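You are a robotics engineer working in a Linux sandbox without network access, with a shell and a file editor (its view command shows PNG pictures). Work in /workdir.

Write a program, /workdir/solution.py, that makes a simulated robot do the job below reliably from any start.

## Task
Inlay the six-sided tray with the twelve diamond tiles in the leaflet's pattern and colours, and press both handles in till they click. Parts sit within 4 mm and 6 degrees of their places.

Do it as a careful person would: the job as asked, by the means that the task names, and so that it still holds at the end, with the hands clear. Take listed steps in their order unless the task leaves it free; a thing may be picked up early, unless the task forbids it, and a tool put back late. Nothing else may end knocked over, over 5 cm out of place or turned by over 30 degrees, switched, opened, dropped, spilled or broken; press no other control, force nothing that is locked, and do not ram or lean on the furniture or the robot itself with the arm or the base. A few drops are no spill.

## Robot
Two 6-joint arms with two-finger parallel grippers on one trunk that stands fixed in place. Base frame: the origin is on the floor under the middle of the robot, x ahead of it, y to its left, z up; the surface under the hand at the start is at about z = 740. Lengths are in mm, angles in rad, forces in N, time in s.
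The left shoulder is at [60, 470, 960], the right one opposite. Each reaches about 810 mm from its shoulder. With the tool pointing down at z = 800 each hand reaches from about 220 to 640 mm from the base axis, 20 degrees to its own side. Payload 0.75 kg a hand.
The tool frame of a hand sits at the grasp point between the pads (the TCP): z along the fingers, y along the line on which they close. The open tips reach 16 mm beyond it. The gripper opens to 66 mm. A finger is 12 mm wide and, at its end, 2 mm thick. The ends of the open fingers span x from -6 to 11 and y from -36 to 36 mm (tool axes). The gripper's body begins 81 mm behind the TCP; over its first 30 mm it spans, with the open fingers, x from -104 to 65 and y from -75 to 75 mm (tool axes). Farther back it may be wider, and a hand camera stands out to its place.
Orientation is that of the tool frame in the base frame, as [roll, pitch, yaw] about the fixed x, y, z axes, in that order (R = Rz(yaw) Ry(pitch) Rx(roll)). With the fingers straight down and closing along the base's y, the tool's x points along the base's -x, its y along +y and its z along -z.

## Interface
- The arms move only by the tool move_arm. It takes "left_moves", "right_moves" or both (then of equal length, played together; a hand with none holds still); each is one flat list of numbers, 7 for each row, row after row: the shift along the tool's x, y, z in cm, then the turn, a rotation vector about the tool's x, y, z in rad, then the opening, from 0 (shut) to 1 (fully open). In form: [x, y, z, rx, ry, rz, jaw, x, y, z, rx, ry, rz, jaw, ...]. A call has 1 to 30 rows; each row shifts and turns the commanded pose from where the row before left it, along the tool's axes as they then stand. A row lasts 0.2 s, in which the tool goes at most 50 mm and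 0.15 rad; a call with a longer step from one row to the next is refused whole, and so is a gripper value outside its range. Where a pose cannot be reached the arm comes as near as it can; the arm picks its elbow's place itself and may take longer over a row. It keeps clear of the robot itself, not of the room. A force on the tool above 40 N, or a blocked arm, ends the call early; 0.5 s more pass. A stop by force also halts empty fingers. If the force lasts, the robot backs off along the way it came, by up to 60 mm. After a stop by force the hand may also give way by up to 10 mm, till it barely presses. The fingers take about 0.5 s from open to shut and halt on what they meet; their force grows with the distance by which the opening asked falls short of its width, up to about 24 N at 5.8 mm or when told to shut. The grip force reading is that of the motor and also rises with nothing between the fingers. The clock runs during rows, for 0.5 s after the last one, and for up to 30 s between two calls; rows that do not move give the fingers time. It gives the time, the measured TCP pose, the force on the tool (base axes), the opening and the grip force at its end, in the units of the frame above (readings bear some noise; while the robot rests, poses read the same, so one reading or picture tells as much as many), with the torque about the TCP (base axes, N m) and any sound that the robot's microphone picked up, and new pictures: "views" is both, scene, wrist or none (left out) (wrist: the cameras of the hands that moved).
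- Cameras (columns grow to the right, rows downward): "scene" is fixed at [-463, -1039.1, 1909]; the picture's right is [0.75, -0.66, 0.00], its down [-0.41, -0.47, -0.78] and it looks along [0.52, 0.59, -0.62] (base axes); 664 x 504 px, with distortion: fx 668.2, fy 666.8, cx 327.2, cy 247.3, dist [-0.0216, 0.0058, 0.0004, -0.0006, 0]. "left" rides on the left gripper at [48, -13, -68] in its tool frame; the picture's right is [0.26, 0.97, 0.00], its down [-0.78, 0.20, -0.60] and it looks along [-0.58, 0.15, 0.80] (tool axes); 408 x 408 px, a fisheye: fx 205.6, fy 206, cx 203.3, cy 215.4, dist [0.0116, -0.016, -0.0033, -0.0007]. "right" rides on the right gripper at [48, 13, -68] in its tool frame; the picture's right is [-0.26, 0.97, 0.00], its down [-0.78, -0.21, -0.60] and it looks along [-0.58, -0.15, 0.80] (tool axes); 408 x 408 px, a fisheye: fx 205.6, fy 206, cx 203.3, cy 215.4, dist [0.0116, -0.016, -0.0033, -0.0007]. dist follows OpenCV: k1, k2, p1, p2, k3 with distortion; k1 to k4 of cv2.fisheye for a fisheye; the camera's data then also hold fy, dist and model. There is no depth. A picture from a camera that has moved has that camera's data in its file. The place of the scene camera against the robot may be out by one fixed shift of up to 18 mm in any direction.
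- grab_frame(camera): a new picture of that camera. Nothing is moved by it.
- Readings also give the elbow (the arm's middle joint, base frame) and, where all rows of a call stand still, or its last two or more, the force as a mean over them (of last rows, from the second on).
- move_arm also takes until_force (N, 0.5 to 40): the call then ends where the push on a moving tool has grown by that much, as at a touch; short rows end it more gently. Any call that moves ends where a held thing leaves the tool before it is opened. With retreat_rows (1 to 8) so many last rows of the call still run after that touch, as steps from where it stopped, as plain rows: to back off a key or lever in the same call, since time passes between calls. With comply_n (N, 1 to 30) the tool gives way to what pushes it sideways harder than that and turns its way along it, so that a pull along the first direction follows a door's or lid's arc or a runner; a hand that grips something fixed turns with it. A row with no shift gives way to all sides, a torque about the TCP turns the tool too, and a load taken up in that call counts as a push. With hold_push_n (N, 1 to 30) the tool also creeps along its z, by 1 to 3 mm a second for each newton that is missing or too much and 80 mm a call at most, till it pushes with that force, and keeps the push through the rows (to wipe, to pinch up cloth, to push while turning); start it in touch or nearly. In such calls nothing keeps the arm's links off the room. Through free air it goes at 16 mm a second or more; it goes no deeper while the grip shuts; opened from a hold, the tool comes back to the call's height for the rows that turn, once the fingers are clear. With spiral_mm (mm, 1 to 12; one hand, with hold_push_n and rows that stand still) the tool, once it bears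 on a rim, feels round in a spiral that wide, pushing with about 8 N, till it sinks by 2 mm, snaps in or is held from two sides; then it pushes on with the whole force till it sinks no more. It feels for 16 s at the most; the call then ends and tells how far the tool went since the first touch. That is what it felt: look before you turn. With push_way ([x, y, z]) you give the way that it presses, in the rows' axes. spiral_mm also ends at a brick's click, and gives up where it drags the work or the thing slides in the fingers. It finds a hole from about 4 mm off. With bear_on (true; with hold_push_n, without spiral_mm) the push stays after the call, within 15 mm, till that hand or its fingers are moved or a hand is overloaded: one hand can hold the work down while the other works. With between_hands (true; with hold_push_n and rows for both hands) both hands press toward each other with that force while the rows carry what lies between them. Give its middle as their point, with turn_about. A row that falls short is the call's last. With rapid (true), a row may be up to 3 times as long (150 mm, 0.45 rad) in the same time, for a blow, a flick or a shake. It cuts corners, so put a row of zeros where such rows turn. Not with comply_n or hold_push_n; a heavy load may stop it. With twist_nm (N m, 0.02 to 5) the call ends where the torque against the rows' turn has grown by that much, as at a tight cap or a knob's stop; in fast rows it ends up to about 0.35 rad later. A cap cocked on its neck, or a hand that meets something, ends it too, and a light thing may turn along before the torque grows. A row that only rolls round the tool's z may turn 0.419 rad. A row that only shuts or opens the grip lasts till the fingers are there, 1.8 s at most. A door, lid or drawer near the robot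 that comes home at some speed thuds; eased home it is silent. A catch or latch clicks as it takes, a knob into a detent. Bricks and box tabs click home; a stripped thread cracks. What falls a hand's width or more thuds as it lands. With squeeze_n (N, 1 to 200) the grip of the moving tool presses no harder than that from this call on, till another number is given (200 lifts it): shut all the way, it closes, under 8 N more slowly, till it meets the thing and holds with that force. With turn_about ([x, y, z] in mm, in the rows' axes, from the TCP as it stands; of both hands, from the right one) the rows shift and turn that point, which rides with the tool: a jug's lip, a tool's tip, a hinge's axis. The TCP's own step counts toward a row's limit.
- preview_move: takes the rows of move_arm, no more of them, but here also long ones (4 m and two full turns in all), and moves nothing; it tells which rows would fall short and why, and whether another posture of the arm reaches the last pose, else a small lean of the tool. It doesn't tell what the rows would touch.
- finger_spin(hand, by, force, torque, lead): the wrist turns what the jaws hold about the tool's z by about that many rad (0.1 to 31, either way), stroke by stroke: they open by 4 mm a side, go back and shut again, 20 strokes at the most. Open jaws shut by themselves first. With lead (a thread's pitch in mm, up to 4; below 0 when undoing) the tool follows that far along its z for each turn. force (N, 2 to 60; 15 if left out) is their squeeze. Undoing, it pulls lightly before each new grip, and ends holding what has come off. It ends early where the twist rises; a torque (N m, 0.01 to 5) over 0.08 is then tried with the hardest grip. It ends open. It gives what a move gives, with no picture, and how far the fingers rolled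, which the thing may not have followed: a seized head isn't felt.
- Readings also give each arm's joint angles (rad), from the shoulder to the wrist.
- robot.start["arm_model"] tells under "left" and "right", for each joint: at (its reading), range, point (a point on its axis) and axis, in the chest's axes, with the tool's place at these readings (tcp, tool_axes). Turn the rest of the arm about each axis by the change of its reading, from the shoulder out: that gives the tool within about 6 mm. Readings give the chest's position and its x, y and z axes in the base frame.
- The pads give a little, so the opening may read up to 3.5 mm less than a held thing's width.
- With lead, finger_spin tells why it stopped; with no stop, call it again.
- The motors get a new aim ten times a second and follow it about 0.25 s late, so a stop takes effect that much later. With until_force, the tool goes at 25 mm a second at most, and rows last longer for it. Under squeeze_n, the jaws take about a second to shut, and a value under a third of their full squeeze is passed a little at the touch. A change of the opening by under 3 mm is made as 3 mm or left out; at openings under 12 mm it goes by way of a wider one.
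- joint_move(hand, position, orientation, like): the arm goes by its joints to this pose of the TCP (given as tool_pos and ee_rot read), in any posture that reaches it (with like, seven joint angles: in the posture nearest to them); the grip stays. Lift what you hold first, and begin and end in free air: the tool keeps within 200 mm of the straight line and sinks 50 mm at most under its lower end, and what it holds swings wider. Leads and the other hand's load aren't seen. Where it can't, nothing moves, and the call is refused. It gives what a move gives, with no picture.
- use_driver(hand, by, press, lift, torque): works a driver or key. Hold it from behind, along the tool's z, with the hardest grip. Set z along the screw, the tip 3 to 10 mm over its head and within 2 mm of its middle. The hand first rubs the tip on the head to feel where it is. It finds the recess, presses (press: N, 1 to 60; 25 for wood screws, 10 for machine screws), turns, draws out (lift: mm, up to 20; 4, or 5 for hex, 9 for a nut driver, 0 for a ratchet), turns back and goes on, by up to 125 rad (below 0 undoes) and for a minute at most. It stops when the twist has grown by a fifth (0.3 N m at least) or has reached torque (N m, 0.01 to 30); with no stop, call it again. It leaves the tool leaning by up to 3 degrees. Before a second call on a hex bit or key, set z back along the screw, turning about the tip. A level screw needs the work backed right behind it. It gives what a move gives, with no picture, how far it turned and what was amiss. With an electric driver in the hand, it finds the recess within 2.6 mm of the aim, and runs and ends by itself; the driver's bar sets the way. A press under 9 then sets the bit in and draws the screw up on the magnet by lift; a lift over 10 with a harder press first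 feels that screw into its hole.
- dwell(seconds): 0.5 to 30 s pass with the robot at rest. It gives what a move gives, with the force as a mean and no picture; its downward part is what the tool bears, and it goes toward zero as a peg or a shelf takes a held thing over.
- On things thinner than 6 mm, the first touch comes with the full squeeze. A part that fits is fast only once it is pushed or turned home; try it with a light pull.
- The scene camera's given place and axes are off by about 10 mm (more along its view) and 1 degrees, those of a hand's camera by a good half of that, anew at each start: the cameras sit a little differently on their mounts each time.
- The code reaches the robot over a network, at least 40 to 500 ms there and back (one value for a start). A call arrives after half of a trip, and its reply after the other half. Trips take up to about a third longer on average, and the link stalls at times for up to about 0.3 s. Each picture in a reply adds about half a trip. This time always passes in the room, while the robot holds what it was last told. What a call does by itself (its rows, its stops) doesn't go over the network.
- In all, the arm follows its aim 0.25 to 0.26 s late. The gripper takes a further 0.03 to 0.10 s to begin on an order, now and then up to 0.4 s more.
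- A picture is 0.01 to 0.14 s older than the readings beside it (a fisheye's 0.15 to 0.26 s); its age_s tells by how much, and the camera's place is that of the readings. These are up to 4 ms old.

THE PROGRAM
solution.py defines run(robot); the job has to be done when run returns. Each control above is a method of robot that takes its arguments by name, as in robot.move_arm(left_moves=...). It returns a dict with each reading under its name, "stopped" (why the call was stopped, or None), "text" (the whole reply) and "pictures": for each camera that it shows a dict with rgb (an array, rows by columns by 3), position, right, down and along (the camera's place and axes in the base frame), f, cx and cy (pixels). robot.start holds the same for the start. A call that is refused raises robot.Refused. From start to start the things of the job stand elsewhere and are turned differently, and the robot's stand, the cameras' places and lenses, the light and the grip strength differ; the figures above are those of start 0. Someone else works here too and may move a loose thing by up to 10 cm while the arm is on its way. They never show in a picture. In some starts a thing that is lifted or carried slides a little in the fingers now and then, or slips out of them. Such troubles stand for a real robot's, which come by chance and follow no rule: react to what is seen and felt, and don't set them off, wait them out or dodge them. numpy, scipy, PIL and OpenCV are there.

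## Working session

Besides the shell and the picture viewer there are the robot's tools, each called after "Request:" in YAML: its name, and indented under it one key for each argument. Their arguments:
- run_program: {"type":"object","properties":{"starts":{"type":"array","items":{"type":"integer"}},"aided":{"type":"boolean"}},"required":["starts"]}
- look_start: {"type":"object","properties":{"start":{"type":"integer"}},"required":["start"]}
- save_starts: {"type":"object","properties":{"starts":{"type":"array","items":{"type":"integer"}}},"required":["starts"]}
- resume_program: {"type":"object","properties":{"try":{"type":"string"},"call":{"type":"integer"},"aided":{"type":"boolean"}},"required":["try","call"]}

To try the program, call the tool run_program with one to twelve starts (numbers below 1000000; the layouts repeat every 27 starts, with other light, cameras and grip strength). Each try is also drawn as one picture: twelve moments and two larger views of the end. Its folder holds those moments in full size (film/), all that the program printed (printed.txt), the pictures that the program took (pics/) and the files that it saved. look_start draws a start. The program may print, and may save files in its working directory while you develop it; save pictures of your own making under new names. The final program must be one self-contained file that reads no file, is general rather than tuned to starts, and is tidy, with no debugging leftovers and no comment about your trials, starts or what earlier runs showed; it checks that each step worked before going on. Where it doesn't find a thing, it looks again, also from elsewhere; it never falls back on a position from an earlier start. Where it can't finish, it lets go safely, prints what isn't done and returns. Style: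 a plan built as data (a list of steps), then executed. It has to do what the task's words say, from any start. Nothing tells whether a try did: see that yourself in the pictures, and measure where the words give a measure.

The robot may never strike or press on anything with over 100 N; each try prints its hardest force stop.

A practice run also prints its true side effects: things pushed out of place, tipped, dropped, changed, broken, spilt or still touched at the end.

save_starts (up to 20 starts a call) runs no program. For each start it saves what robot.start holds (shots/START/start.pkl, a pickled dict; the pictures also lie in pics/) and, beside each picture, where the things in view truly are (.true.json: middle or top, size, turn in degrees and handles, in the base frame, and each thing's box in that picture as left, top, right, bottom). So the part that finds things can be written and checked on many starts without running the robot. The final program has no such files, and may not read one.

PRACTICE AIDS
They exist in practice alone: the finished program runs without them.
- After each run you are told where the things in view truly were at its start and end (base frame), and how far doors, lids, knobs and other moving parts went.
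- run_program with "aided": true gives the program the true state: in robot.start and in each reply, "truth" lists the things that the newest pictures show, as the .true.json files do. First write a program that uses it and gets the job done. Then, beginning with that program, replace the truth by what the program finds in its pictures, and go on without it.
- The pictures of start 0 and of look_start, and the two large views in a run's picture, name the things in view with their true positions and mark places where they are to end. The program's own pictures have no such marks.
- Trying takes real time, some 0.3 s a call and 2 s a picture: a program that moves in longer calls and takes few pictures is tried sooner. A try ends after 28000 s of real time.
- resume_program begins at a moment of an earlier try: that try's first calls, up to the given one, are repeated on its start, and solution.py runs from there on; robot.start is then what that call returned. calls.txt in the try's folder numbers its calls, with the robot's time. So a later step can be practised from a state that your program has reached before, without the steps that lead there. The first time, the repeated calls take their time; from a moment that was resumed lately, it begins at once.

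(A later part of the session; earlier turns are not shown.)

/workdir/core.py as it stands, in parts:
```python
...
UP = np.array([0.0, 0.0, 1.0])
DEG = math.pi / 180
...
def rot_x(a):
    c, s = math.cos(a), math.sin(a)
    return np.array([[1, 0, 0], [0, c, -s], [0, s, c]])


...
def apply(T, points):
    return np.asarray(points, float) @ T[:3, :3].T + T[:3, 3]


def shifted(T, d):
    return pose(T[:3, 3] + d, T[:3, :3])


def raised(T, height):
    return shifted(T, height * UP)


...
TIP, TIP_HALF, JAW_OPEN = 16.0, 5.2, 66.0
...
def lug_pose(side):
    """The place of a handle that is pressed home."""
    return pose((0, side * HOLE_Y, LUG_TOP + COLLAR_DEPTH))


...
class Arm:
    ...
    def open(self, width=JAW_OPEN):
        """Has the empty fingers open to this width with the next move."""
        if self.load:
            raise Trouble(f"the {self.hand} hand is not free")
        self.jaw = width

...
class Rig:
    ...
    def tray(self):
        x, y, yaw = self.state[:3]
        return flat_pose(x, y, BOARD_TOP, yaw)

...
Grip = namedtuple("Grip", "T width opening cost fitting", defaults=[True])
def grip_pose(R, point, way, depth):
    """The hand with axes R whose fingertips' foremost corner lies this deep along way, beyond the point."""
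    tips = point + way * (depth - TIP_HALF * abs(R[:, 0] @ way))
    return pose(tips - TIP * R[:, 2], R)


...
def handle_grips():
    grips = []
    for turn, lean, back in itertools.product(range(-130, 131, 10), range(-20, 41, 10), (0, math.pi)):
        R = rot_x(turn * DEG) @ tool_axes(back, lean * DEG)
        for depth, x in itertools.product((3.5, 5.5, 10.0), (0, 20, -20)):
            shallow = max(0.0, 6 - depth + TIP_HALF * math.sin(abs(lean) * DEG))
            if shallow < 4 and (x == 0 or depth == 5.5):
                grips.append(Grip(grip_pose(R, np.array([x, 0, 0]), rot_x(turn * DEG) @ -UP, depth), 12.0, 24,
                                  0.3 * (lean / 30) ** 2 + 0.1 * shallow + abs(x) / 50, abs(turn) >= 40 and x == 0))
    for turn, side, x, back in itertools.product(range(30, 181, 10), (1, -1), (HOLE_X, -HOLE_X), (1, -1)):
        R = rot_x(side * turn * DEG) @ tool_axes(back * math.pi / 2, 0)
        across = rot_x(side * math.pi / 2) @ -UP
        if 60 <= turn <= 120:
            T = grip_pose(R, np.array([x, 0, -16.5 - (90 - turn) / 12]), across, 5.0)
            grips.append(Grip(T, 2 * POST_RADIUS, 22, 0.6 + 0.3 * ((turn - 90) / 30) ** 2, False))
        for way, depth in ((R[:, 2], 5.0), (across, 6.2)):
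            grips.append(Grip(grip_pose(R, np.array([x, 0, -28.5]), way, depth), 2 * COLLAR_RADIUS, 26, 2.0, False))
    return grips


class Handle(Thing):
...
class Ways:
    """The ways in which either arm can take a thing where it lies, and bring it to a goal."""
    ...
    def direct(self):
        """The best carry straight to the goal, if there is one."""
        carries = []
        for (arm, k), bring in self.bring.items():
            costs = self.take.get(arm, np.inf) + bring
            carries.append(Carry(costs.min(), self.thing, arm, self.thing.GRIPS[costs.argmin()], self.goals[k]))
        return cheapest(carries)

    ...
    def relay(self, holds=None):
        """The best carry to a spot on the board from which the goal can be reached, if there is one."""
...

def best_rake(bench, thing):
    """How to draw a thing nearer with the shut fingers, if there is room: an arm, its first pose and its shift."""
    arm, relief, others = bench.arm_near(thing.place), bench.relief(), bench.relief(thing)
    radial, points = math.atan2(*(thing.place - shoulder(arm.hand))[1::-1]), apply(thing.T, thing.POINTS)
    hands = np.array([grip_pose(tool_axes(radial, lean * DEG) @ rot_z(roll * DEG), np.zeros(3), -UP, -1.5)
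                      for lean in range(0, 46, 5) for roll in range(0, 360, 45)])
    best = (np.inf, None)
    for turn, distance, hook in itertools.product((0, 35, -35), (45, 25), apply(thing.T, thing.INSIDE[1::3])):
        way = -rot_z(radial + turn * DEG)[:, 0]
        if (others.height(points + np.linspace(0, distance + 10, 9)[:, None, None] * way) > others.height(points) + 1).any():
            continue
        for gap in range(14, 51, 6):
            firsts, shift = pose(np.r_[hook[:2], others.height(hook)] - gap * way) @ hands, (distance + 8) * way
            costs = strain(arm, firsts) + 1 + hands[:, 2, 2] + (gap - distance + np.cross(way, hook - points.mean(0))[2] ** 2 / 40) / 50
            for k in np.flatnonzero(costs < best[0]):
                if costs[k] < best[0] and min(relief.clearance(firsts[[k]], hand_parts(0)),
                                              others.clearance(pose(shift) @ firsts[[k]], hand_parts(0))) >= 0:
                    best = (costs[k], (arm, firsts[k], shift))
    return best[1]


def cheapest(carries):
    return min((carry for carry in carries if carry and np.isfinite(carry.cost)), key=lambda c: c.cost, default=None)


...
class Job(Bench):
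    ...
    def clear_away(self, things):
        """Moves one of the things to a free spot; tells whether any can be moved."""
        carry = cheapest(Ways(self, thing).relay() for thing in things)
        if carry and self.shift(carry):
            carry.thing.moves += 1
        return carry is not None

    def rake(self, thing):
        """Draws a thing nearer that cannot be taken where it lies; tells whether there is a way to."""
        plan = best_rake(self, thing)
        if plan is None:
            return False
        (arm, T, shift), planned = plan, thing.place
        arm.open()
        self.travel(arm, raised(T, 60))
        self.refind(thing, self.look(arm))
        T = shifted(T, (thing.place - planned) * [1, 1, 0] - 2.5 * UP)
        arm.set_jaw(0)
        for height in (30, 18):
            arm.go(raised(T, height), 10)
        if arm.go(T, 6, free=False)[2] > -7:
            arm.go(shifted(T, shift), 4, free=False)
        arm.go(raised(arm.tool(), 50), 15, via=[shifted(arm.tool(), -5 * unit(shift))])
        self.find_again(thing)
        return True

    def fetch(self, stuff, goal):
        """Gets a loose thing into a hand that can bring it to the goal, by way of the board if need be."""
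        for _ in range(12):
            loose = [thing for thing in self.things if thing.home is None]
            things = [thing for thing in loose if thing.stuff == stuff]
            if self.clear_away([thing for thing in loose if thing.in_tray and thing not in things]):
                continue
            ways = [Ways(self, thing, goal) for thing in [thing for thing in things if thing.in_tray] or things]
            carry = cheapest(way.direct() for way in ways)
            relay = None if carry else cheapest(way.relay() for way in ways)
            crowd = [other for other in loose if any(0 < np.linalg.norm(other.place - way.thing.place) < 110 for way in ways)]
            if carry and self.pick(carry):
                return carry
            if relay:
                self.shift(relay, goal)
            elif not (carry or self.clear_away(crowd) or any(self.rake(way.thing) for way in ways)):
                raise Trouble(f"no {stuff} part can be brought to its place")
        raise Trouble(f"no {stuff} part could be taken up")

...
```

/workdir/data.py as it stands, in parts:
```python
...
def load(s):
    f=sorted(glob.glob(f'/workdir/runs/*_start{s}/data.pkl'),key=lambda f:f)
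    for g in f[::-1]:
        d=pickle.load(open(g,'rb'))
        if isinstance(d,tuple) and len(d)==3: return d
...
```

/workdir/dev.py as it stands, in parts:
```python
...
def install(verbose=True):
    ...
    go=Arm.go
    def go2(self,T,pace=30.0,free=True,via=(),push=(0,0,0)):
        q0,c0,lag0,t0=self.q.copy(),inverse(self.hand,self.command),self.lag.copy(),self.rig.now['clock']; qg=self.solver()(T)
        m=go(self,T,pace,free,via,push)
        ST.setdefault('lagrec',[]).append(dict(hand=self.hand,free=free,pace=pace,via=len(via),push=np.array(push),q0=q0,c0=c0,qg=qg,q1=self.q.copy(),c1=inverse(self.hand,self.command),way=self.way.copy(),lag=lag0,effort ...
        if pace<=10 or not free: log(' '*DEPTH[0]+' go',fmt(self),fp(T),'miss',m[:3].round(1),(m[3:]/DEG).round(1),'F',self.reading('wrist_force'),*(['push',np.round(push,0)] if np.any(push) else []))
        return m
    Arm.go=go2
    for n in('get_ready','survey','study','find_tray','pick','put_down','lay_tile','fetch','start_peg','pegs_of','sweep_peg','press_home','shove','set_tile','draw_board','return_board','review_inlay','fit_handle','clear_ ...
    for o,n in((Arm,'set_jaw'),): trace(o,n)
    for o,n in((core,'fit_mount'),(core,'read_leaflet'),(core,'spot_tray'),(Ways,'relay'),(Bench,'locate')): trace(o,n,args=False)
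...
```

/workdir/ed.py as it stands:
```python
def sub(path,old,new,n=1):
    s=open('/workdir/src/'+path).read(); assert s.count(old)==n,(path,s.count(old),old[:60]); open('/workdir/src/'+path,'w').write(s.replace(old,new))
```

```bash
cd /workdir && cp -r src src_v30 && python - <<'E'
from ed import sub
import re
sub('f_find.py','''        for depth, x in itertools.product((3.5, 5.5, 10.0), (0, 20, -20)):
            shallow = max(0.0, 6 - depth + TIP_HALF * math.sin(abs(lean) * DEG))
            if shallow < 4 and (x == 0 or depth == 5.5):
                grips.append(Grip(grip_pose(R, np.array([x, 0, 0]), rot_x(turn * DEG) @ -UP, depth), 12.0, 24,
                                  0.3 * (lean / 30) ** 2 + 0.1 * shallow + abs(x) / 50, abs(turn) >= 40 and x == 0))
''','''        for depth, x in itertools.product((2.5, 3.5, 5.5, 10.0), (0, 20, -20, 38, -38)):
            shallow = max(0.0, 6 - depth + TIP_HALF * math.sin(abs(lean) * DEG))
            sound = shallow < 4 and (x == 0 and depth > 3 or abs(x) == 20 and depth == 5.5)
            if sound or shallow < 4.6 and depth < 5:
                cost = 0.3 * (lean / 30) ** 2 + 0.1 * shallow + abs(x) / 50 + (0 if sound else 2 + 0.4 * shallow)
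                grips.append(Grip(grip_pose(R, np.array([x, 0, 0]), rot_x(turn * DEG) @ -UP, depth), 12.0, 24, cost,
                                  sound and abs(turn) >= 40 and x == 0))
''')
s=open('src/h_plan.py').read(); a=s.index('def best_rake'); b=s.index('def cheapest'); open('src/h_plan.py','w').write(s[:a]+s[b:])
s=open('src/i_job.py').read(); a=s.index('    def rake'); b=s.index('    def fetch'); open('src/i_job.py','w').write(s[:a]+s[b:])
sub('i_job.py','elif not (carry or self.clear_away(crowd) or any(self.rake(way.thing) for way in ways)):','elif not (carry or self.clear_away(crowd)):')
E
sed -i "s/,'clear_away','rake')/,'clear_away')/" dev.py; ./build.sh; cat > t27.py <<'E'
import pickle,time
from core import *
j,n=pickle.load(open('runs/029_start3/cp_fit_handleright.pkl','rb')); print(n,len(Handle.GRIPS))
h=[t for t in j.things if isinstance(t,Handle) and t.home is None][0]; T0=h.T
for dx in (0,-20,-10,5,10,20,30):
    h.T=shifted(T0,(dx,0,0)); t=time.time(); w=Ways(j,h,raised(j.rig.tray@lug_pose(-1),4)); c=w.direct() or w.relay(); print(dx,'take',c and (round(c.cost,2),c.grip[1:],apply(c.grip.T,TIP*UP).round(1)),round(time.time()-t,1))
E
python t27.py; python t24.py | cut -c1-100; cat solution.py
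```

```text
586 3984
0 take (np.float64(5.82), (12.0, 24, 4.01, False), array([38. , -2.7, -2.2])) 0.6
-20 take (np.float64(1.56), (12.0, 24, 0.3611838078626811, True), array([ 0. , -3.2, -1.9])) 0.2
-10 take (np.float64(2.5), (12.0, 24, 0.7611838078626811, False), array([20. , -3.2, -1.9])) 0.7
5 take None 0.5
10 take None 0.5
20 take None 0.4
30 take None 0.4
0 [545.0, 25.0] 60+30:l16/1.0 60-30:l16/1.0 -60+30:r16/1.0 -60-30:r24/1.0 0+30:l24/1.0 0-30:l24/0.7 
1 [595.0, 25.0] R1.1 R1.2
2 [495.0, -25.0] 60+30:l32/1.0 60-30:l24/1.0 -60+30:r16/1.0 -60-30:r24/1.0 0+30:r24/0.5 0-30:r32/1.0
3 [595.0, 75.0] D0.6 R1.8
4 [595.0, 25.0] D0.4 D1.1
5 [545.0, -25.0] R1.4 R1.1
6 [495.0, -25.0] D1.2 D1.4
7 [445.0, 125.0] 60+30:l8/1.0 60-30:l0/1.0 -60+30:l8/1.0 -60-30:l8/1.0 0+30:l8/1.0 0-30:l0/1.0 R1.0 
8 [595.0, 75.0] R1.0 R3.0
9 [495.0, 75.0] 60+30:l16/1.0 60-30:l8/1.0 -60+30:r32/1.0 -60-30:l24/1.0 0+30:l24/1.0 0-30:l16/0.5 R
10 [495.0, -25.0] R1.9 D0.6
11 [495.0, 75.0] R1.4 R3.5
12 [495.0, 75.0] R2.9 D0.5
13 [495.0, 75.0] R1.9 D1.4
14 [495.0, -25.0] R1.4 R3.1
15 [495.0, 75.0] 60+30:l16/1.0 60-30:l8/1.0 -60+30:r32/1.0 -60-30:l24/1.0 0+30:l24/1.0 0-30:l16/0.5 
16 [495.0, 75.0] R1.3 D0.6
17 [495.0, -75.0] R2.1 R3.0
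18 [495.0, -25.0] R3.0 D1.1
19 [495.0, -25.0] R1.5 R1.2
20 [495.0, 25.0] D1.3 D0.6
21 [545.0, 25.0] D0.6 D1.2
22 [495.0, 75.0] R2.9 R1.5
23 [495.0, -25.0] D1.2 D1.5
24 [595.0, -25.0] D0.6 D1.2
25 [545.0, -75.0] D0.6 D0.6
26 [495.0, -25.0] D1.0 R1.3
[array([11.8]), array([8.3]), array([41.3]), array([11.8]), array([8.3]), array([41.3])]
import sys; sys.path.insert(0,'/workdir')
from dev import *
run=wrapped(full)
```

Request:
run_program:
  starts: [2,5,11,16,18,19,22,57]
  aided: true

```text
start 2: the program ran to its end; ended at 2280 s after 1039 calls; force stops 0; side effects: none; picture: runs/031_start2/film.png
truly, at the start (base frame, mm): cream diamond tile middle [333.0, 234.0, 761.0], turned -159.0 degrees; cream diamond tile middle [526.0, -257.0, 761.0], turned -95.0 degrees; cream diamond tile middle [448.0, 327.0, 761.0], turned -88.0 degrees; cream diamond tile middle [448.0, -377.0, 761.0], turned -93.0 degrees; green diamond tile middle [438.0, -257.0, 761.0], turned -95.0 degrees; green diamond tile middle [595.0, 200.0, 761.0], turned 78.0 degrees; green diamond tile middle [539.0, -459.0, 760.0], turned -95.0 degrees; green diamond tile middle [334.0, 379.0, 761.0], turned -37.0 degrees; blue diamond tile middle [536.0, 327.0, 761.0], turned -88.0 degrees; blue diamond tile middle [328.0, -225.0, 761.0], turned -90.0 degrees; blue diamond tile middle [438.0, 207.0, 761.0], turned -86.0 degrees; blue diamond tile middle [342.0, -428.0, 761.0], turned 13.0 degrees; brass handle middle [687.0, 334.0, 747.0], turned 177.0 degrees; brass handle middle [604.0, -241.0, 762.0], turned -17.0 degrees; six-sided tray middle [495.0, -25.0, 765.0], turned -90.0 degrees; inlay carrying board middle [475.0, -25.0, 753.0], turned -90.0 degrees
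truly, at the end (base frame, mm): cream diamond tile middle [497.0, -73.0, 769.0], turned 90.0 degrees; cream diamond tile middle [579.0, -25.0, 769.0], turned -90.0 degrees; cream diamond tile middle [495.0, 24.0, 769.0], turned 90.0 degrees; cream diamond tile middle [410.0, -26.0, 769.0], turned 90.0 degrees; green diamond tile middle [537.0, -98.0, 769.0], turned 30.0 degrees; green diamond tile middle [452.0, -49.0, 769.0], turned 30.0 degrees; green diamond tile middle [536.0, 0.0, 769.0], turned 30.0 degrees; green diamond tile middle [452.0, 48.0, 769.0], turned -150.0 degrees; blue diamond tile middle [453.0, 0.0, 769.0], turned 150.0 degrees; blue diamond tile middle [453.0, -99.0, 769.0], turned -30.0 degrees; blue diamond tile middle [536.0, 48.0, 769.0], turned -30.0 degrees; blue diamond tile middle [538.0, -49.0, 769.0], turned 150.0 degrees; brass handle middle [495.0, -150.0, 789.0], turned -89.0 degrees; brass handle middle [494.0, 99.0, 789.0], turned 90.0 degrees
lay the tile at -150 degrees: no green part can be brought to its place
lay the tile at -150 degrees: the green tile cannot be made out in the fingers
see that all the tiles lie in their places: not found: green tile
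find the loose things again: not found: green tile, cream tile
see that all the tiles lie in their places: no green part can be brought to its place
find the loose things again: not found: cream tile
see that all the tiles lie in their places: no cream part can be brought to its place
DONE []

start 5: the program ran to its end; ended at 1334 s after 647 calls; force stops 0; side effects: none; picture: runs/031_start5/film.png
truly, at the start (base frame, mm): cream diamond tile middle [378.0, 234.0, 761.0], turned 169.0 degrees; cream diamond tile middle [583.0, -227.0, 761.0], turned 80.0 degrees; cream diamond tile middle [498.0, 327.0, 761.0], turned -88.0 degrees; cream diamond tile middle [498.0, -377.0, 761.0], turned -93.0 degrees; green diamond tile middle [488.0, -257.0, 761.0], turned -95.0 degrees; green diamond tile middle [576.0, 207.0, 761.0], turned -88.0 degrees; green diamond tile middle [604.0, -435.0, 761.0], turned 153.0 degrees; green diamond tile middle [362.0, 378.0, 761.0], turned -109.0 degrees; blue diamond tile middle [586.0, 327.0, 761.0], turned -88.0 degrees; blue diamond tile middle [400.0, -257.0, 761.0], turned -93.0 degrees; blue diamond tile middle [488.0, 207.0, 761.0], turned -86.0 degrees; blue diamond tile middle [394.0, -392.0, 761.0], turned -46.0 degrees; brass handle middle [731.0, 289.0, 747.0], turned -179.0 degrees; brass handle middle [692.0, -285.0, 762.0], turned -139.0 degrees; six-sided tray middle [545.0, -25.0, 765.0], turned -90.0 degrees; inlay carrying board middle [525.0, -25.0, 753.0], turned -90.0 degrees
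truly, at the end (base frame, mm): cream diamond tile middle [548.0, -73.0, 769.0], turned -90.0 degrees; cream diamond tile middle [631.0, -26.0, 769.0], turned 90.0 degrees; cream diamond tile middle [548.0, 22.0, 769.0], turned 90.0 degrees; cream diamond tile middle [465.0, -26.0, 769.0], turned 90.0 degrees; green diamond tile middle [589.0, -99.0, 769.0], turned 30.0 degrees; green diamond tile middle [507.0, 46.0, 769.0], turned 30.0 degrees; green diamond tile middle [590.0, -2.0, 769.0], turned -150.0 degrees; green diamond tile middle [507.0, -50.0, 769.0], turned 30.0 degrees; blue diamond tile middle [507.0, -2.0, 769.0], turned 150.0 degrees; blue diamond tile middle [507.0, -98.0, 769.0], turned -30.0 degrees; blue diamond tile middle [589.0, 48.0, 769.0], turned 150.0 degrees; blue diamond tile middle [590.0, -50.0, 769.0], turned 150.0 degrees; brass handle middle [550.0, 99.0, 789.0], turned 90.0 degrees; brass handle middle [550.0, -150.0, 789.0], turned -90.0 degrees
DONE []

start 11: the program ran to its end; ended at 1191 s after 587 calls; force stops 0; side effects: none; picture: runs/031_start11/film.png
truly, at the start (base frame, mm): cream diamond tile middle [350.0, 307.0, 761.0], turned -86.0 degrees; cream diamond tile middle [547.0, -132.0, 761.0], turned 101.0 degrees; cream diamond tile middle [450.0, 453.0, 761.0], turned 81.0 degrees; cream diamond tile middle [448.0, -277.0, 761.0], turned -93.0 degrees; green diamond tile middle [438.0, -157.0, 761.0], turned -95.0 degrees; green diamond tile middle [541.0, 278.0, 761.0], turned -102.0 degrees; green diamond tile middle [527.0, -291.0, 761.0], turned 100.0 degrees; green diamond tile middle [360.0, 427.0, 761.0], turned -86.0 degrees; blue diamond tile middle [559.0, 462.0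, 761.0], turned -102.0 degrees; blue diamond tile middle [314.0, -156.0, 761.0], turned -52.0 degrees; blue diamond tile middle [438.0, 307.0, 761.0], turned -86.0 degrees; blue diamond tile middle [332.0, -322.0, 761.0], turned -70.0 degrees; brass handle middle [680.0, 374.0, 747.0], turned -177.0 degrees; brass handle middle [661.0, -283.0, 753.0], turned 0.0 degrees; six-sided tray middle [495.0, 75.0, 765.0], turned -90.0 degrees; inlay carrying board middle [475.0, 75.0, 753.0], turned -90.0 degrees
truly, at the end (base frame, mm): cream diamond tile middle [580.0, 76.0, 769.0], turned 91.0 degrees; cream diamond tile middle [497.0, 26.0, 769.0], turned 91.0 degrees; cream diamond tile middle [410.0, 73.0, 769.0], turned -89.0 degrees; cream diamond tile middle [496.0, 123.0, 769.0], turned -89.0 degrees; green diamond tile middle [454.0, 50.0, 769.0], turned -150.0 degrees; green diamond tile middle [452.0, 147.0, 769.0], turned -149.0 degrees; green diamond tile middle [539.0, 2.0, 769.0], turned -149.0 degrees; green diamond tile middle [538.0, 99.0, 769.0], turned 32.0 degrees; blue diamond tile middle [537.0, 148.0, 769.0], turned 151.0 degrees; blue diamond tile middle [538.0, 51.0, 769.0], turned -29.0 degrees; blue diamond tile middle [454.0, 1.0, 769.0], turned -29.0 degrees; blue diamond tile middle [452.0, 98.0, 769.0], turned 150.0 degrees; brass handle middle [494.0, 199.0, 789.0], turned 91.0 degrees; brass handle middle [497.0, -50.0, 789.0], turned -89.0 degrees
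DONE []

start 16: the program ran to its end; ended at 1596 s after 731 calls; force stops 0; side effects: none; picture: runs/031_start16/film.png
truly, at the start (base frame, mm): cream diamond tile middle [350.0, 307.0, 761.0], turned -86.0 degrees; cream diamond tile middle [561.0, -110.0, 761.0], turned -173.0 degrees; cream diamond tile middle [448.0, 427.0, 761.0], turned -88.0 degrees; cream diamond tile middle [448.0, -277.0, 761.0], turned -93.0 degrees; green diamond tile middle [438.0, -157.0, 761.0], turned -95.0 degrees; green diamond tile middle [312.0, 185.0, 761.0], turned 79.0 degrees; green diamond tile middle [536.0, -277.0, 761.0], turned -93.0 degrees; green diamond tile middle [309.0, 431.0, 761.0], turned 56.0 degrees; blue diamond tile middle [646.0, 494.0, 761.0], turned -138.0 degrees; blue diamond tile middle [350.0, -157.0, 761.0], turned -93.0 degrees; blue diamond tile middle [447.0, 305.0, 761.0], turned 169.0 degrees; blue diamond tile middle [360.0, -277.0, 761.0], turned -95.0 degrees; brass handle middle [677.0, 372.0, 747.0], turned 179.0 degrees; brass handle middle [436.0, -367.0, 753.0], turned -91.0 degrees; six-sided tray middle [495.0, 75.0, 765.0], turned -90.0 degrees; inlay carrying board middle [475.0, 75.0, 753.0], turned -90.0 degrees
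truly, at the end (base frame, mm): cream diamond tile middle [579.0, 76.0, 769.0], turned 90.0 degrees; cream diamond tile middle [496.0, 28.0, 769.0], turned -90.0 degrees; cream diamond tile middle [410.0, 76.0, 769.0], turned 90.0 degrees; cream diamond tile middle [496.0, 125.0, 769.0], turned 90.0 degrees; green diamond tile middle [537.0, 3.0, 769.0], turned -150.0 degrees; green diamond tile middle [452.0, 149.0, 769.0], turned 30.0 degrees; green diamond tile middle [455.0, 52.0, 769.0], turned 30.0 degrees; green diamond tile middle [538.0, 100.0, 769.0], turned -150.0 degrees; blue diamond tile middle [453.0, 3.0, 769.0], turned 150.0 degrees; blue diamond tile middle [537.0, 52.0, 769.0], turned -30.0 degrees; blue diamond tile middle [537.0, 149.0, 769.0], turned -30.0 degrees; blue diamond tile middle [452.0, 101.0, 769.0], turned 150.0 degrees; brass handle middle [494.0, -49.0, 789.0], turned -90.0 degrees; brass handle middle [495.0, 200.0, 789.0], turned 90.0 degrees
lay the tile at -30 degrees: the blue tile cannot be made out in the fingers
lay the tile at -90 degrees: the cream tile cannot be made out in the fingers
press the right handle in: the handle has turned too far in the fingers
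DONE []

start 18: the program ran to its end; ended at 1422 s after 595 calls; force stops 0; side effects: none; picture: runs/031_start18/film.png
truly, at the start (base frame, mm): cream diamond tile middle [333.0, 200.0, 761.0], turned 85.0 degrees; cream diamond tile middle [564.0, -235.0, 761.0], turned -34.0 degrees; cream diamond tile middle [448.0, 327.0, 761.0], turned -88.0 degrees; cream diamond tile middle [448.0, -377.0, 761.0], turned -93.0 degrees; green diamond tile middle [438.0, -257.0, 761.0], turned -95.0 degrees; green diamond tile middle [536.0, 161.0, 761.0], turned 175.0 degrees; green diamond tile middle [536.0, -377.0, 761.0], turned -93.0 degrees; green diamond tile middle [315.0, 392.0, 761.0], turned 88.0 degrees; blue diamond tile middle [536.0, 327.0, 761.0], turned -88.0 degrees; blue diamond tile middle [350.0, -257.0, 761.0], turned -93.0 degrees; blue diamond tile middle [438.0, 207.0, 761.0], turned -86.0 degrees; blue diamond tile middle [360.0, -377.0, 761.0], turned -95.0 degrees; brass handle middle [657.0, 305.0, 756.0], turned 1.0 degrees; brass handle middle [634.0, -404.0, 761.0], turned 69.0 degrees; six-sided tray middle [495.0, -25.0, 765.0], turned -90.0 degrees; inlay carrying board middle [475.0, -25.0, 753.0], turned -90.0 degrees
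truly, at the end (base frame, mm): cream diamond tile middle [494.0, -74.0, 769.0], turned -90.0 degrees; cream diamond tile middle [579.0, -26.0, 769.0], turned 89.0 degrees; cream diamond tile middle [496.0, 24.0, 769.0], turned 89.0 degrees; cream diamond tile middle [410.0, -24.0, 769.0], turned 89.0 degrees; green diamond tile middle [535.0, -99.0, 769.0], turned 30.0 degrees; green diamond tile middle [453.0, 49.0, 769.0], turned -151.0 degrees; green diamond tile middle [538.0, -2.0, 769.0], turned 31.0 degrees; green diamond tile middle [453.0, -50.0, 769.0], turned 29.0 degrees; blue diamond tile middle [453.0, 0.0, 769.0], turned 149.0 degrees; blue diamond tile middle [452.0, -98.0, 769.0], turned 149.0 degrees; blue diamond tile middle [538.0, 48.0, 769.0], turned -31.0 degrees; blue diamond tile middle [536.0, -51.0, 769.0], turned 150.0 degrees; brass handle middle [493.0, -149.0, 789.0], turned -91.0 degrees; brass handle middle [496.0, 99.0, 789.0], turned 89.0 degrees
press the right handle in: the handle has turned too far in the fingers
empty the hands: a move was stopped: stopped in row 18 (right hand): the held thing left the tool; the commanded pose is now the measured one
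DONE []

start 19: the program ran to its end; ended at 1788 s after 768 calls; force stops 0; side effects: none; picture: runs/031_start19/film.png
truly, at the start (base frame, mm): cream diamond tile middle [334.0, 207.0, 761.0], turned 169.0 degrees; cream diamond tile middle [526.0, -257.0, 761.0], turned -95.0 degrees; cream diamond tile middle [448.0, 327.0, 761.0], turned -88.0 degrees; cream diamond tile middle [448.0, -377.0, 761.0], turned -93.0 degrees; green diamond tile middle [438.0, -257.0, 761.0], turned -95.0 degrees; green diamond tile middle [526.0, 207.0, 761.0], turned -88.0 degrees; green diamond tile middle [536.0, -377.0, 761.0], turned -93.0 degrees; green diamond tile middle [353.0, 404.0, 761.0], turned 107.0 degrees; blue diamond tile middle [547.0, 372.0, 761.0], turned 125.0 degrees; blue diamond tile middle [350.0, -257.0, 761.0], turned -93.0 degrees; blue diamond tile middle [438.0, 207.0, 761.0], turned -86.0 degrees; blue diamond tile middle [339.0, -400.0, 761.0], turned -58.0 degrees; brass handle middle [692.0, 329.0, 747.0], turned 180.0 degrees; brass handle middle [524.0, -461.0, 756.0], turned -90.0 degrees; six-sided tray middle [495.0, -25.0, 765.0], turned -90.0 degrees; inlay carrying board middle [475.0, -25.0, 753.0], turned -90.0 degrees
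truly, at the end (base frame, mm): cream diamond tile middle [497.0, 25.0, 769.0], turned -91.0 degrees; cream diamond tile middle [580.0, -26.0, 769.0], turned -91.0 degrees; cream diamond tile middle [496.0, -74.0, 769.0], turned 89.0 degrees; cream diamond tile middle [413.0, -22.0, 769.0], turned 88.0 degrees; green diamond tile middle [537.0, -99.0, 769.0], turned -151.0 degrees; green diamond tile middle [455.0, 49.0, 769.0], turned 29.0 degrees; green diamond tile middle [539.0, 0.0, 769.0], turned 29.0 degrees; green diamond tile middle [455.0, -48.0, 769.0], turned 29.0 degrees; blue diamond tile middle [455.0, 2.0, 769.0], turned 149.0 degrees; blue diamond tile middle [452.0, -97.0, 769.0], turned -31.0 degrees; blue diamond tile middle [540.0, 48.0, 769.0], turned -31.0 degrees; blue diamond tile middle [538.0, -51.0, 769.0], turned 149.0 degrees; brass handle middle [493.0, -149.0, 789.0], turned -91.0 degrees; brass handle middle [498.0, 100.0, 789.0], turned 89.0 degrees
lay the tile at -150 degrees: the green tile cannot be made out in the fingers
lay the tile at -150 degrees: the green tile cannot be made out in the fingers
lay the tile at -150 degrees: the green tile cannot be made out in the fingers
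DONE []

start 22: the program ran to its end; ended at 1406 s after 700 calls; force stops 0; side effects: none; picture: runs/031_start22/film.png
truly, at the start (base frame, mm): cream diamond tile middle [350.0, 307.0, 761.0], turned -86.0 degrees; cream diamond tile middle [526.0, -157.0, 761.0], turned -95.0 degrees; cream diamond tile middle [454.0, 493.0, 761.0], turned 83.0 degrees; cream diamond tile middle [448.0, -277.0, 761.0], turned -93.0 degrees; green diamond tile middle [438.0, -157.0, 761.0], turned -95.0 degrees; green diamond tile middle [526.0, 307.0, 761.0], turned -88.0 degrees; green diamond tile middle [522.0, -307.0, 761.0], turned 92.0 degrees; green diamond tile middle [355.0, 520.0, 756.0], turned 133.0 degrees; blue diamond tile middle [600.0, 508.0, 760.0], turned -64.0 degrees; blue diamond tile middle [350.0, -157.0, 761.0], turned -93.0 degrees; blue diamond tile middle [438.0, 307.0, 761.0], turned -86.0 degrees; blue diamond tile middle [343.0, -286.0, 761.0], turned 93.0 degrees; brass handle middle [661.0, 380.0, 755.0], turned 6.0 degrees; brass handle middle [609.0, -135.0, 762.0], turned -167.0 degrees; six-sided tray middle [495.0, 75.0, 765.0], turned -90.0 degrees; inlay carrying board middle [475.0, 75.0, 753.0], turned -90.0 degrees
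truly, at the end (base frame, mm): cream diamond tile middle [579.0, 75.0, 769.0], turned 90.0 degrees; cream diamond tile middle [496.0, 27.0, 769.0], turned -90.0 degrees; cream diamond tile middle [410.0, 75.0, 769.0], turned -90.0 degrees; cream diamond tile middle [495.0, 124.0, 769.0], turned 89.0 degrees; green diamond tile middle [537.0, 2.0, 769.0], turned -150.0 degrees; green diamond tile middle [453.0, 148.0, 769.0], turned -150.0 degrees; green diamond tile middle [454.0, 50.0, 769.0], turned -150.0 degrees; green diamond tile middle [536.0, 100.0, 769.0], turned -150.0 degrees; blue diamond tile middle [452.0, 1.0, 769.0], turned 150.0 degrees; blue diamond tile middle [537.0, 51.0, 769.0], turned -30.0 degrees; blue diamond tile middle [537.0, 148.0, 769.0], turned -30.0 degrees; blue diamond tile middle [452.0, 100.0, 769.0], turned -30.0 degrees; brass handle middle [494.0, -50.0, 789.0], turned -90.0 degrees; brass handle middle [495.0, 199.0, 789.0], turned 90.0 degrees
lay the tile at 150 degrees: the tile does not lie flat in its slot
DONE []

start 57: the program ran to its end; ended at 2560 s after 1077 calls; force stops 0; side effects: none; picture: runs/031_start57/film.png
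truly, at the start (base frame, mm): cream diamond tile middle [418.0, 305.0, 761.0], turned 122.0 degrees; cream diamond tile middle [626.0, -157.0, 761.0], turned -95.0 degrees; cream diamond tile middle [548.0, 427.0, 761.0], turned -88.0 degrees; cream diamond tile middle [544.0, -300.0, 761.0], turned 79.0 degrees; green diamond tile middle [551.0, -131.0, 761.0], turned 90.0 degrees; green diamond tile middle [626.0, 307.0, 761.0], turned -88.0 degrees; green diamond tile middle [622.0, -307.0, 761.0], turned 89.0 degrees; green diamond tile middle [460.0, 427.0, 761.0], turned -86.0 degrees; blue diamond tile middle [636.0, 427.0, 761.0], turned -88.0 degrees; blue diamond tile middle [435.0, -144.0, 761.0], turned 83.0 degrees; blue diamond tile middle [538.0, 307.0, 761.0], turned -86.0 degrees; blue diamond tile middle [460.0, -277.0, 761.0], turned -95.0 degrees; brass handle middle [710.0, 405.0, 781.0], turned 0.0 degrees; brass handle middle [756.0, -218.0, 758.0], turned 2.0 degrees; inlay carrying board middle [575.0, 75.0, 753.0], turned -90.0 degrees; six-sided tray middle [595.0, 75.0, 765.0], turned -90.0 degrees
truly, at the end (base frame, mm): cream diamond tile middle [681.0, 75.0, 769.0], turned -89.0 degrees; cream diamond tile middle [598.0, 26.0, 769.0], turned -89.0 degrees; cream diamond tile middle [515.0, 73.0, 769.0], turned 91.0 degrees; cream diamond tile middle [597.0, 122.0, 769.0], turned -89.0 degrees; green diamond tile middle [557.0, 50.0, 769.0], turned 31.0 degrees; green diamond tile middle [556.0, 146.0, 769.0], turned -149.0 degrees; green diamond tile middle [640.0, 3.0, 769.0], turned -149.0 degrees; green diamond tile middle [639.0, 98.0, 769.0], turned 31.0 degrees; blue diamond tile middle [639.0, 51.0, 769.0], turned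 151.0 degrees; blue diamond tile middle [557.0, 1.0, 769.0], turned 151.0 degrees; blue diamond tile middle [638.0, 148.0, 769.0], turned 151.0 degrees; blue diamond tile middle [556.0, 98.0, 769.0], turned 151.0 degrees; brass handle middle [598.0, 199.0, 789.0], turned -90.0 degrees; brass handle middle [779.0, -217.0, 747.0], turned -179.0 degrees
press the left handle in: the handle has turned too far in the fingers
press the right handle in: no brass part can be brought to its place
press the right handle in: no brass part can be brought to its place
press the right handle in: no brass part can be brought to its place
press the right handle in: no brass part can be brought to its place
press the right handle in: no brass part can be brought to its place
press the right handle in: no brass part can be brought to its place
press the right handle in: no brass part can be brought to its place
press the right handle in: no brass part can be brought to its place
press the right handle in: no brass part can be brought to its place
see that the tiles still lie in their places: no blue part can be brought to its place
UNDONE ['press the right handle in']
```

```bash
cd /workdir; for s in 2 16 19 18 22 57; do echo == $s; grep -n -E '^[0-9]+ +!' runs/031_start$s/log.txt | cut -c1-150 | awk '!s[$1$2$3$4$5$6]++' | head -14; done; python st.py 031 | tail -30
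```

```text
== 2
630:950   ! fetch Trouble('no green part can be brought to its place')
631:950  ! set_tile Trouble('no green part can be brought to its place')
632:950 ! lay_tile Trouble('no green part can be brought to its place')
694:1079  ! set_tile Trouble('the green tile cannot be made out in the fingers')
695:1079 ! lay_tile Trouble('the green tile cannot be made out in the fingers')
813:1353  ! survey Trouble('not found: green tile')
814:1353 ! review_inlay Trouble('not found: green tile')
887:1571 ! survey Trouble('not found: green tile, cream tile')
921:1583   ! fetch Trouble('no green part can be brought to its place')
922:1583  ! set_tile Trouble('no green part can be brought to its place')
923:1583 ! lay_tile Trouble('no green part can be brought to its place')
976:1759 ! survey Trouble('not found: cream tile')
1072:1853   ! fetch Trouble('no cream part can be brought to its place')
1073:1853  ! set_tile Trouble('no cream part can be brought to its place')
== 16
300:497  ! set_tile Trouble('the blue tile cannot be made out in the fingers')
301:497 ! lay_tile Trouble('the blue tile cannot be made out in the fingers')
470:796  ! set_tile Trouble('the cream tile cannot be made out in the fingers')
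471:796 ! lay_tile Trouble('the cream tile cannot be made out in the fingers')
824:1400  ! start_peg Trouble('the handle has turned too far in the fingers')
825:1400 ! fit_handle Trouble('the handle has turned too far in the fingers')
== 19
550:923  ! set_tile Trouble('the green tile cannot be made out in the fingers')
551:923 ! lay_tile Trouble('the green tile cannot be made out in the fingers')
605:1042  ! set_tile Trouble('the green tile cannot be made out in the fingers')
606:1042 ! lay_tile Trouble('the green tile cannot be made out in the fingers')
711:1290  ! set_tile Trouble('the green tile cannot be made out in the fingers')
712:1290 ! lay_tile Trouble('the green tile cannot be made out in the fingers')
== 18
674:1202  ! start_peg Trouble('the handle has turned too far in the fingers')
675:1202 ! fit_handle Trouble('the handle has turned too far in the fingers')
679:1216 ! put_down Trouble('a move was stopped: stopped in row 18 (right hand): the held thing left the tool; the commanded pose is now the measured 
== 22
589:866 ! lay_tile Trouble('the tile does not lie flat in its slot')
== 57
770:1308  ! start_peg Trouble('the handle has turned too far in the fingers')
771:1308 ! fit_handle Trouble('the handle has turned too far in the fingers')
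884:1580  ! fetch Trouble('no brass part can be brought to its place')
885:1580 ! fit_handle Trouble('no brass part can be brought to its place')
926:1653  ! fetch Trouble('no brass part can be brought to its place')
927:1653 ! fit_handle Trouble('no brass part can be brought to its place')
968:1731  ! fetch Trouble('no brass part can be brought to its place')
969:1731 ! fit_handle Trouble('no brass part can be brought to its place')
1031:1870  ! fetch Trouble('no brass part can be brought to its place')
1032:1870 ! fit_handle Trouble('no brass part can be brought to its place')
1069:1930  ! fetch Trouble('no brass part can be brought to its place')
1070:1930 ! fit_handle Trouble('no brass part can be brought to its place')
1107:1993  ! fetch Trouble('no brass part can be brought to its place')
1108:1993 ! fit_handle Trouble('no brass part can be brought to its place')
031_start11 60:L5 r2.4 s1 (-0.5,-0.4,0°) -60:R30 r2.4 s1 (-4.1,-3.4,0°) sh-60 180:L5 r2.4 s1 (-3.0,-2.2,-0°) 0:L20 r1.5 s1 (-0.3,-0.1,-0°) 120:L1 r0.1 s1 (-1.5,-0.3,-0°) -120:L15 r2.1 s1 (-0.9,-0.1,-0°) 30:L15 r2.2 s1 (-0.3,0.3,0°) -30:L25 r1.1 s2 (-2.4,-2.7,0°) sh-30 room 90:L10 r0.7 s1 (-0.5,0.5,0°) -90:R25 r1.3 s1 (-1.9,-1.2,-0°) room room room 150:L5 r0.9 s1 (-0.6,0.2,-1°) room -150:R25 r0.9 s1 (-1.6,0.4,-0°)
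031_start16 60:L10 r2.4 s1 (-1.3,-0.9,-0°) -60:R26 r2.4 s1 (-1.6,-0.7,-1°) 180:L5 r2.4 s1 (-3.2,-1.4,-1°) 0:L20 r1.1 s1 (-1.1,-0.5,-0°) 120:L1 r0.3 s1 (-0.8,-0.7,-1°) -120:L15 r1.1 s1 (-1.6,0.4,-2°) 30:L16 r2.3 s1 (-3.3,0.1,-1°) room -30:! -30:L20 r0.7 s2 (-2.3,-1.2,-0°) sh-30 room 90:L10 r1.1 s1 (-0.3,-1.0,0°) -90:! -90:R20 r1.0 s2 (-1.5,0.9,1°) room 150:L10 r1.2 s1 (-1.2,0.5,-1°) room room -150:R20 r0.9 s1 (-2.1,1.3,-0°)
031_start18 60:L19 r2.4 s1 (-1.4,0.8,0°) -60:R10 r2.4 s1 (-4.1,-0.2,2°) 180:R5 r2.4 s1 (-0.5,-0.3,-0°) 0:R30 r1.1 s1 (-2.3,-0.2,-1°) 120:L10 r0.9 s1 (-1.8,1.1,0°) -120:R0 r1.2 s1 (-0.7,-0.0,-0°) 30:R25 r1.7 s1 (-1.9,-1.8,-0°) room room -30:R20 r1.7 s1 (-1.1,-0.4,-0°) room 90:L15 r0.8 s1 (-1.2,0.1,-0°) -90:L35 r0.7 s1 (-0.8,0.1,-0°) room room 150:L15 r0.9 s1 (-0.9,-0.1,-0°) room -150:L35 r0.8 s1 (-1.2,1.4,-0°)
031_start19 60:L20 r2.4 s1 (-1.1,0.7,-0°) -60:R15 r2.4 s1 (-2.6,-1.7,0°) 180:R10 r2.4 s1 (-2.5,2.0,1°) 0:R36 r1.8 s1 (-2.4,-1.4,-0°) 120:L5 r1.7 s1 (-1.4,1.7,0°) -120:R5 r-0.0 s2 (-0.9,0.3,0°) 30:R30 r2.2 s1 (-1.6,-1.6,-0°) room -30:R25 r1.1 s1 (-1.5,-1.7,0°) room 90:L15 r1.1 s1 (-1.8,1.8,-0°) room -90:L35 r1.0 s1 (-1.7,-0.7,-0°) room room 150:L15 r0.8 s1 (-2.1,-0.1,-1°) room room room -150:! -150:! -150:! room -150:L35 r1.0 s2 (-2.1,1.2,-0°)
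031_start2 60:L20 r2.4 s1 (-1.2,-0.5,-0°) -60:R15 r2.4 s1 (-2.6,-2.4,0°) 180:R5 r2.4 s1 (-3.8,2.9,-0°) sh180 0:R30 r1.7 s1 (-0.8,-1.0,0°) 120:L10 r1.8 s1 (-2.5,2.4,-1°) -120:R3 r-0.2 s2 (-1.5,-0.5,0°) 30:R24 r2.3 s1 (-3.5,1.4,-1°) room -30:R20 r0.8 s1 (-1.5,-0.6,1°) room 90:L15 r1.1 s1 (-1.3,-0.2,0°) room room -90:L35 r1.0 s1 (-2.3,-0.4,1°) sh30 sh30 sh30 sh30 sh30 sh30 sh30 sh30 room room room 150:L15 r0.5 s1 (0.5,0.9,0°) sh30 sh30 sh30 sh30 sh30 sh30 sh30 sh30 room room room room -150:! -150:! -150:L30 r0.8 s1 (0.0,-0.1,-0°) -60:! room room room room -90:!
031_start22 60:L10 r2.4 s1 (-1.5,-0.9,0°) -60:R25 r2.4 s4 (-1.3,-2.6,2°) sh-60 180:L5 r2.4 s1 (-3.6,-3.2,0°) sh180 0:L20 r1.2 s1 (-0.5,0.2,0°) 120:L1 r1.7 s1 (-1.7,0.2,1°) -120:L5 r1.7 s1 (-0.7,-0.0,-0°) 30:L32 r2.3 s1 (-0.1,0.4,-0°) -30:L35 r1.5 s3 (-1.7,-1.8,2°) room 90:L10 r0.7 s1 (-0.6,-0.2,-0°) room -90:R26 r1.3 s1 (-2.5,-2.7,-0°) room room room 150:! room room room 150:L2 r0.4 s1 (-0.8,-0.0,0°) room -150:R25 r0.7 s1 (-2.1,1.4,-0°)
031_start5 60:L15 r2.4 s1 (-0.7,-0.5,0°) -60:R9 r2.4 s1 (-2.1,-2.1,-0°) 180:R5 r2.4 s1 (-2.0,1.9,0°) 0:R31 r1.8 s2 (-3.6,-0.6,0°) 120:L6 r1.8 s1 (-5.6,0.6,-2°) sh120 -120:R3 r-0.1 s1 (-1.7,-0.4,0°) 30:R25 r1.2 s1 (-2.7,1.3,-3°) room room -30:R20 r1.1 s1 (-0.3,-1.2,0°) room room 90:L15 r1.9 s1 (-0.7,0.7,-0°) room -90:L30 r1.0 s1 (-1.1,-0.2,0°) room 150:L10 r0.9 s1 (-1.6,0.8,-0°) room room -150:L31 r0.9 s1 (-0.2,-0.2,0°)
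031_start57 60:L5 r2.4 s1 (-2.5,-1.1,1°) -60:R26 r2.4 s3 (-0.7,-1.2,-1°) 180:L5 r2.4 s1 (-1.3,-0.7,-0°) 0:L20 r1.1 s1 (-0.3,0.3,0°) 120:L0 r1.2 s1 (-1.0,-0.2,0°) -120:R15 r0.4 s1 (-1.0,-0.7,-0°) 30:L10 r2.2 s1 (-2.2,-1.3,-0°) room room -30:L25 r1.3 s1 (-0.9,1.6,0°) room 90:L20 r1.1 s1 (-3.1,0.5,-3°) room -90:R25 r1.2 s1 (-2.9,-2.7,-0°) room room room 150:L5 r0.5 s1 (-1.7,0.3,-1°) room room room -150:R20 r0.9 s1 (-0.1,1.4,-0°) 60:!
```

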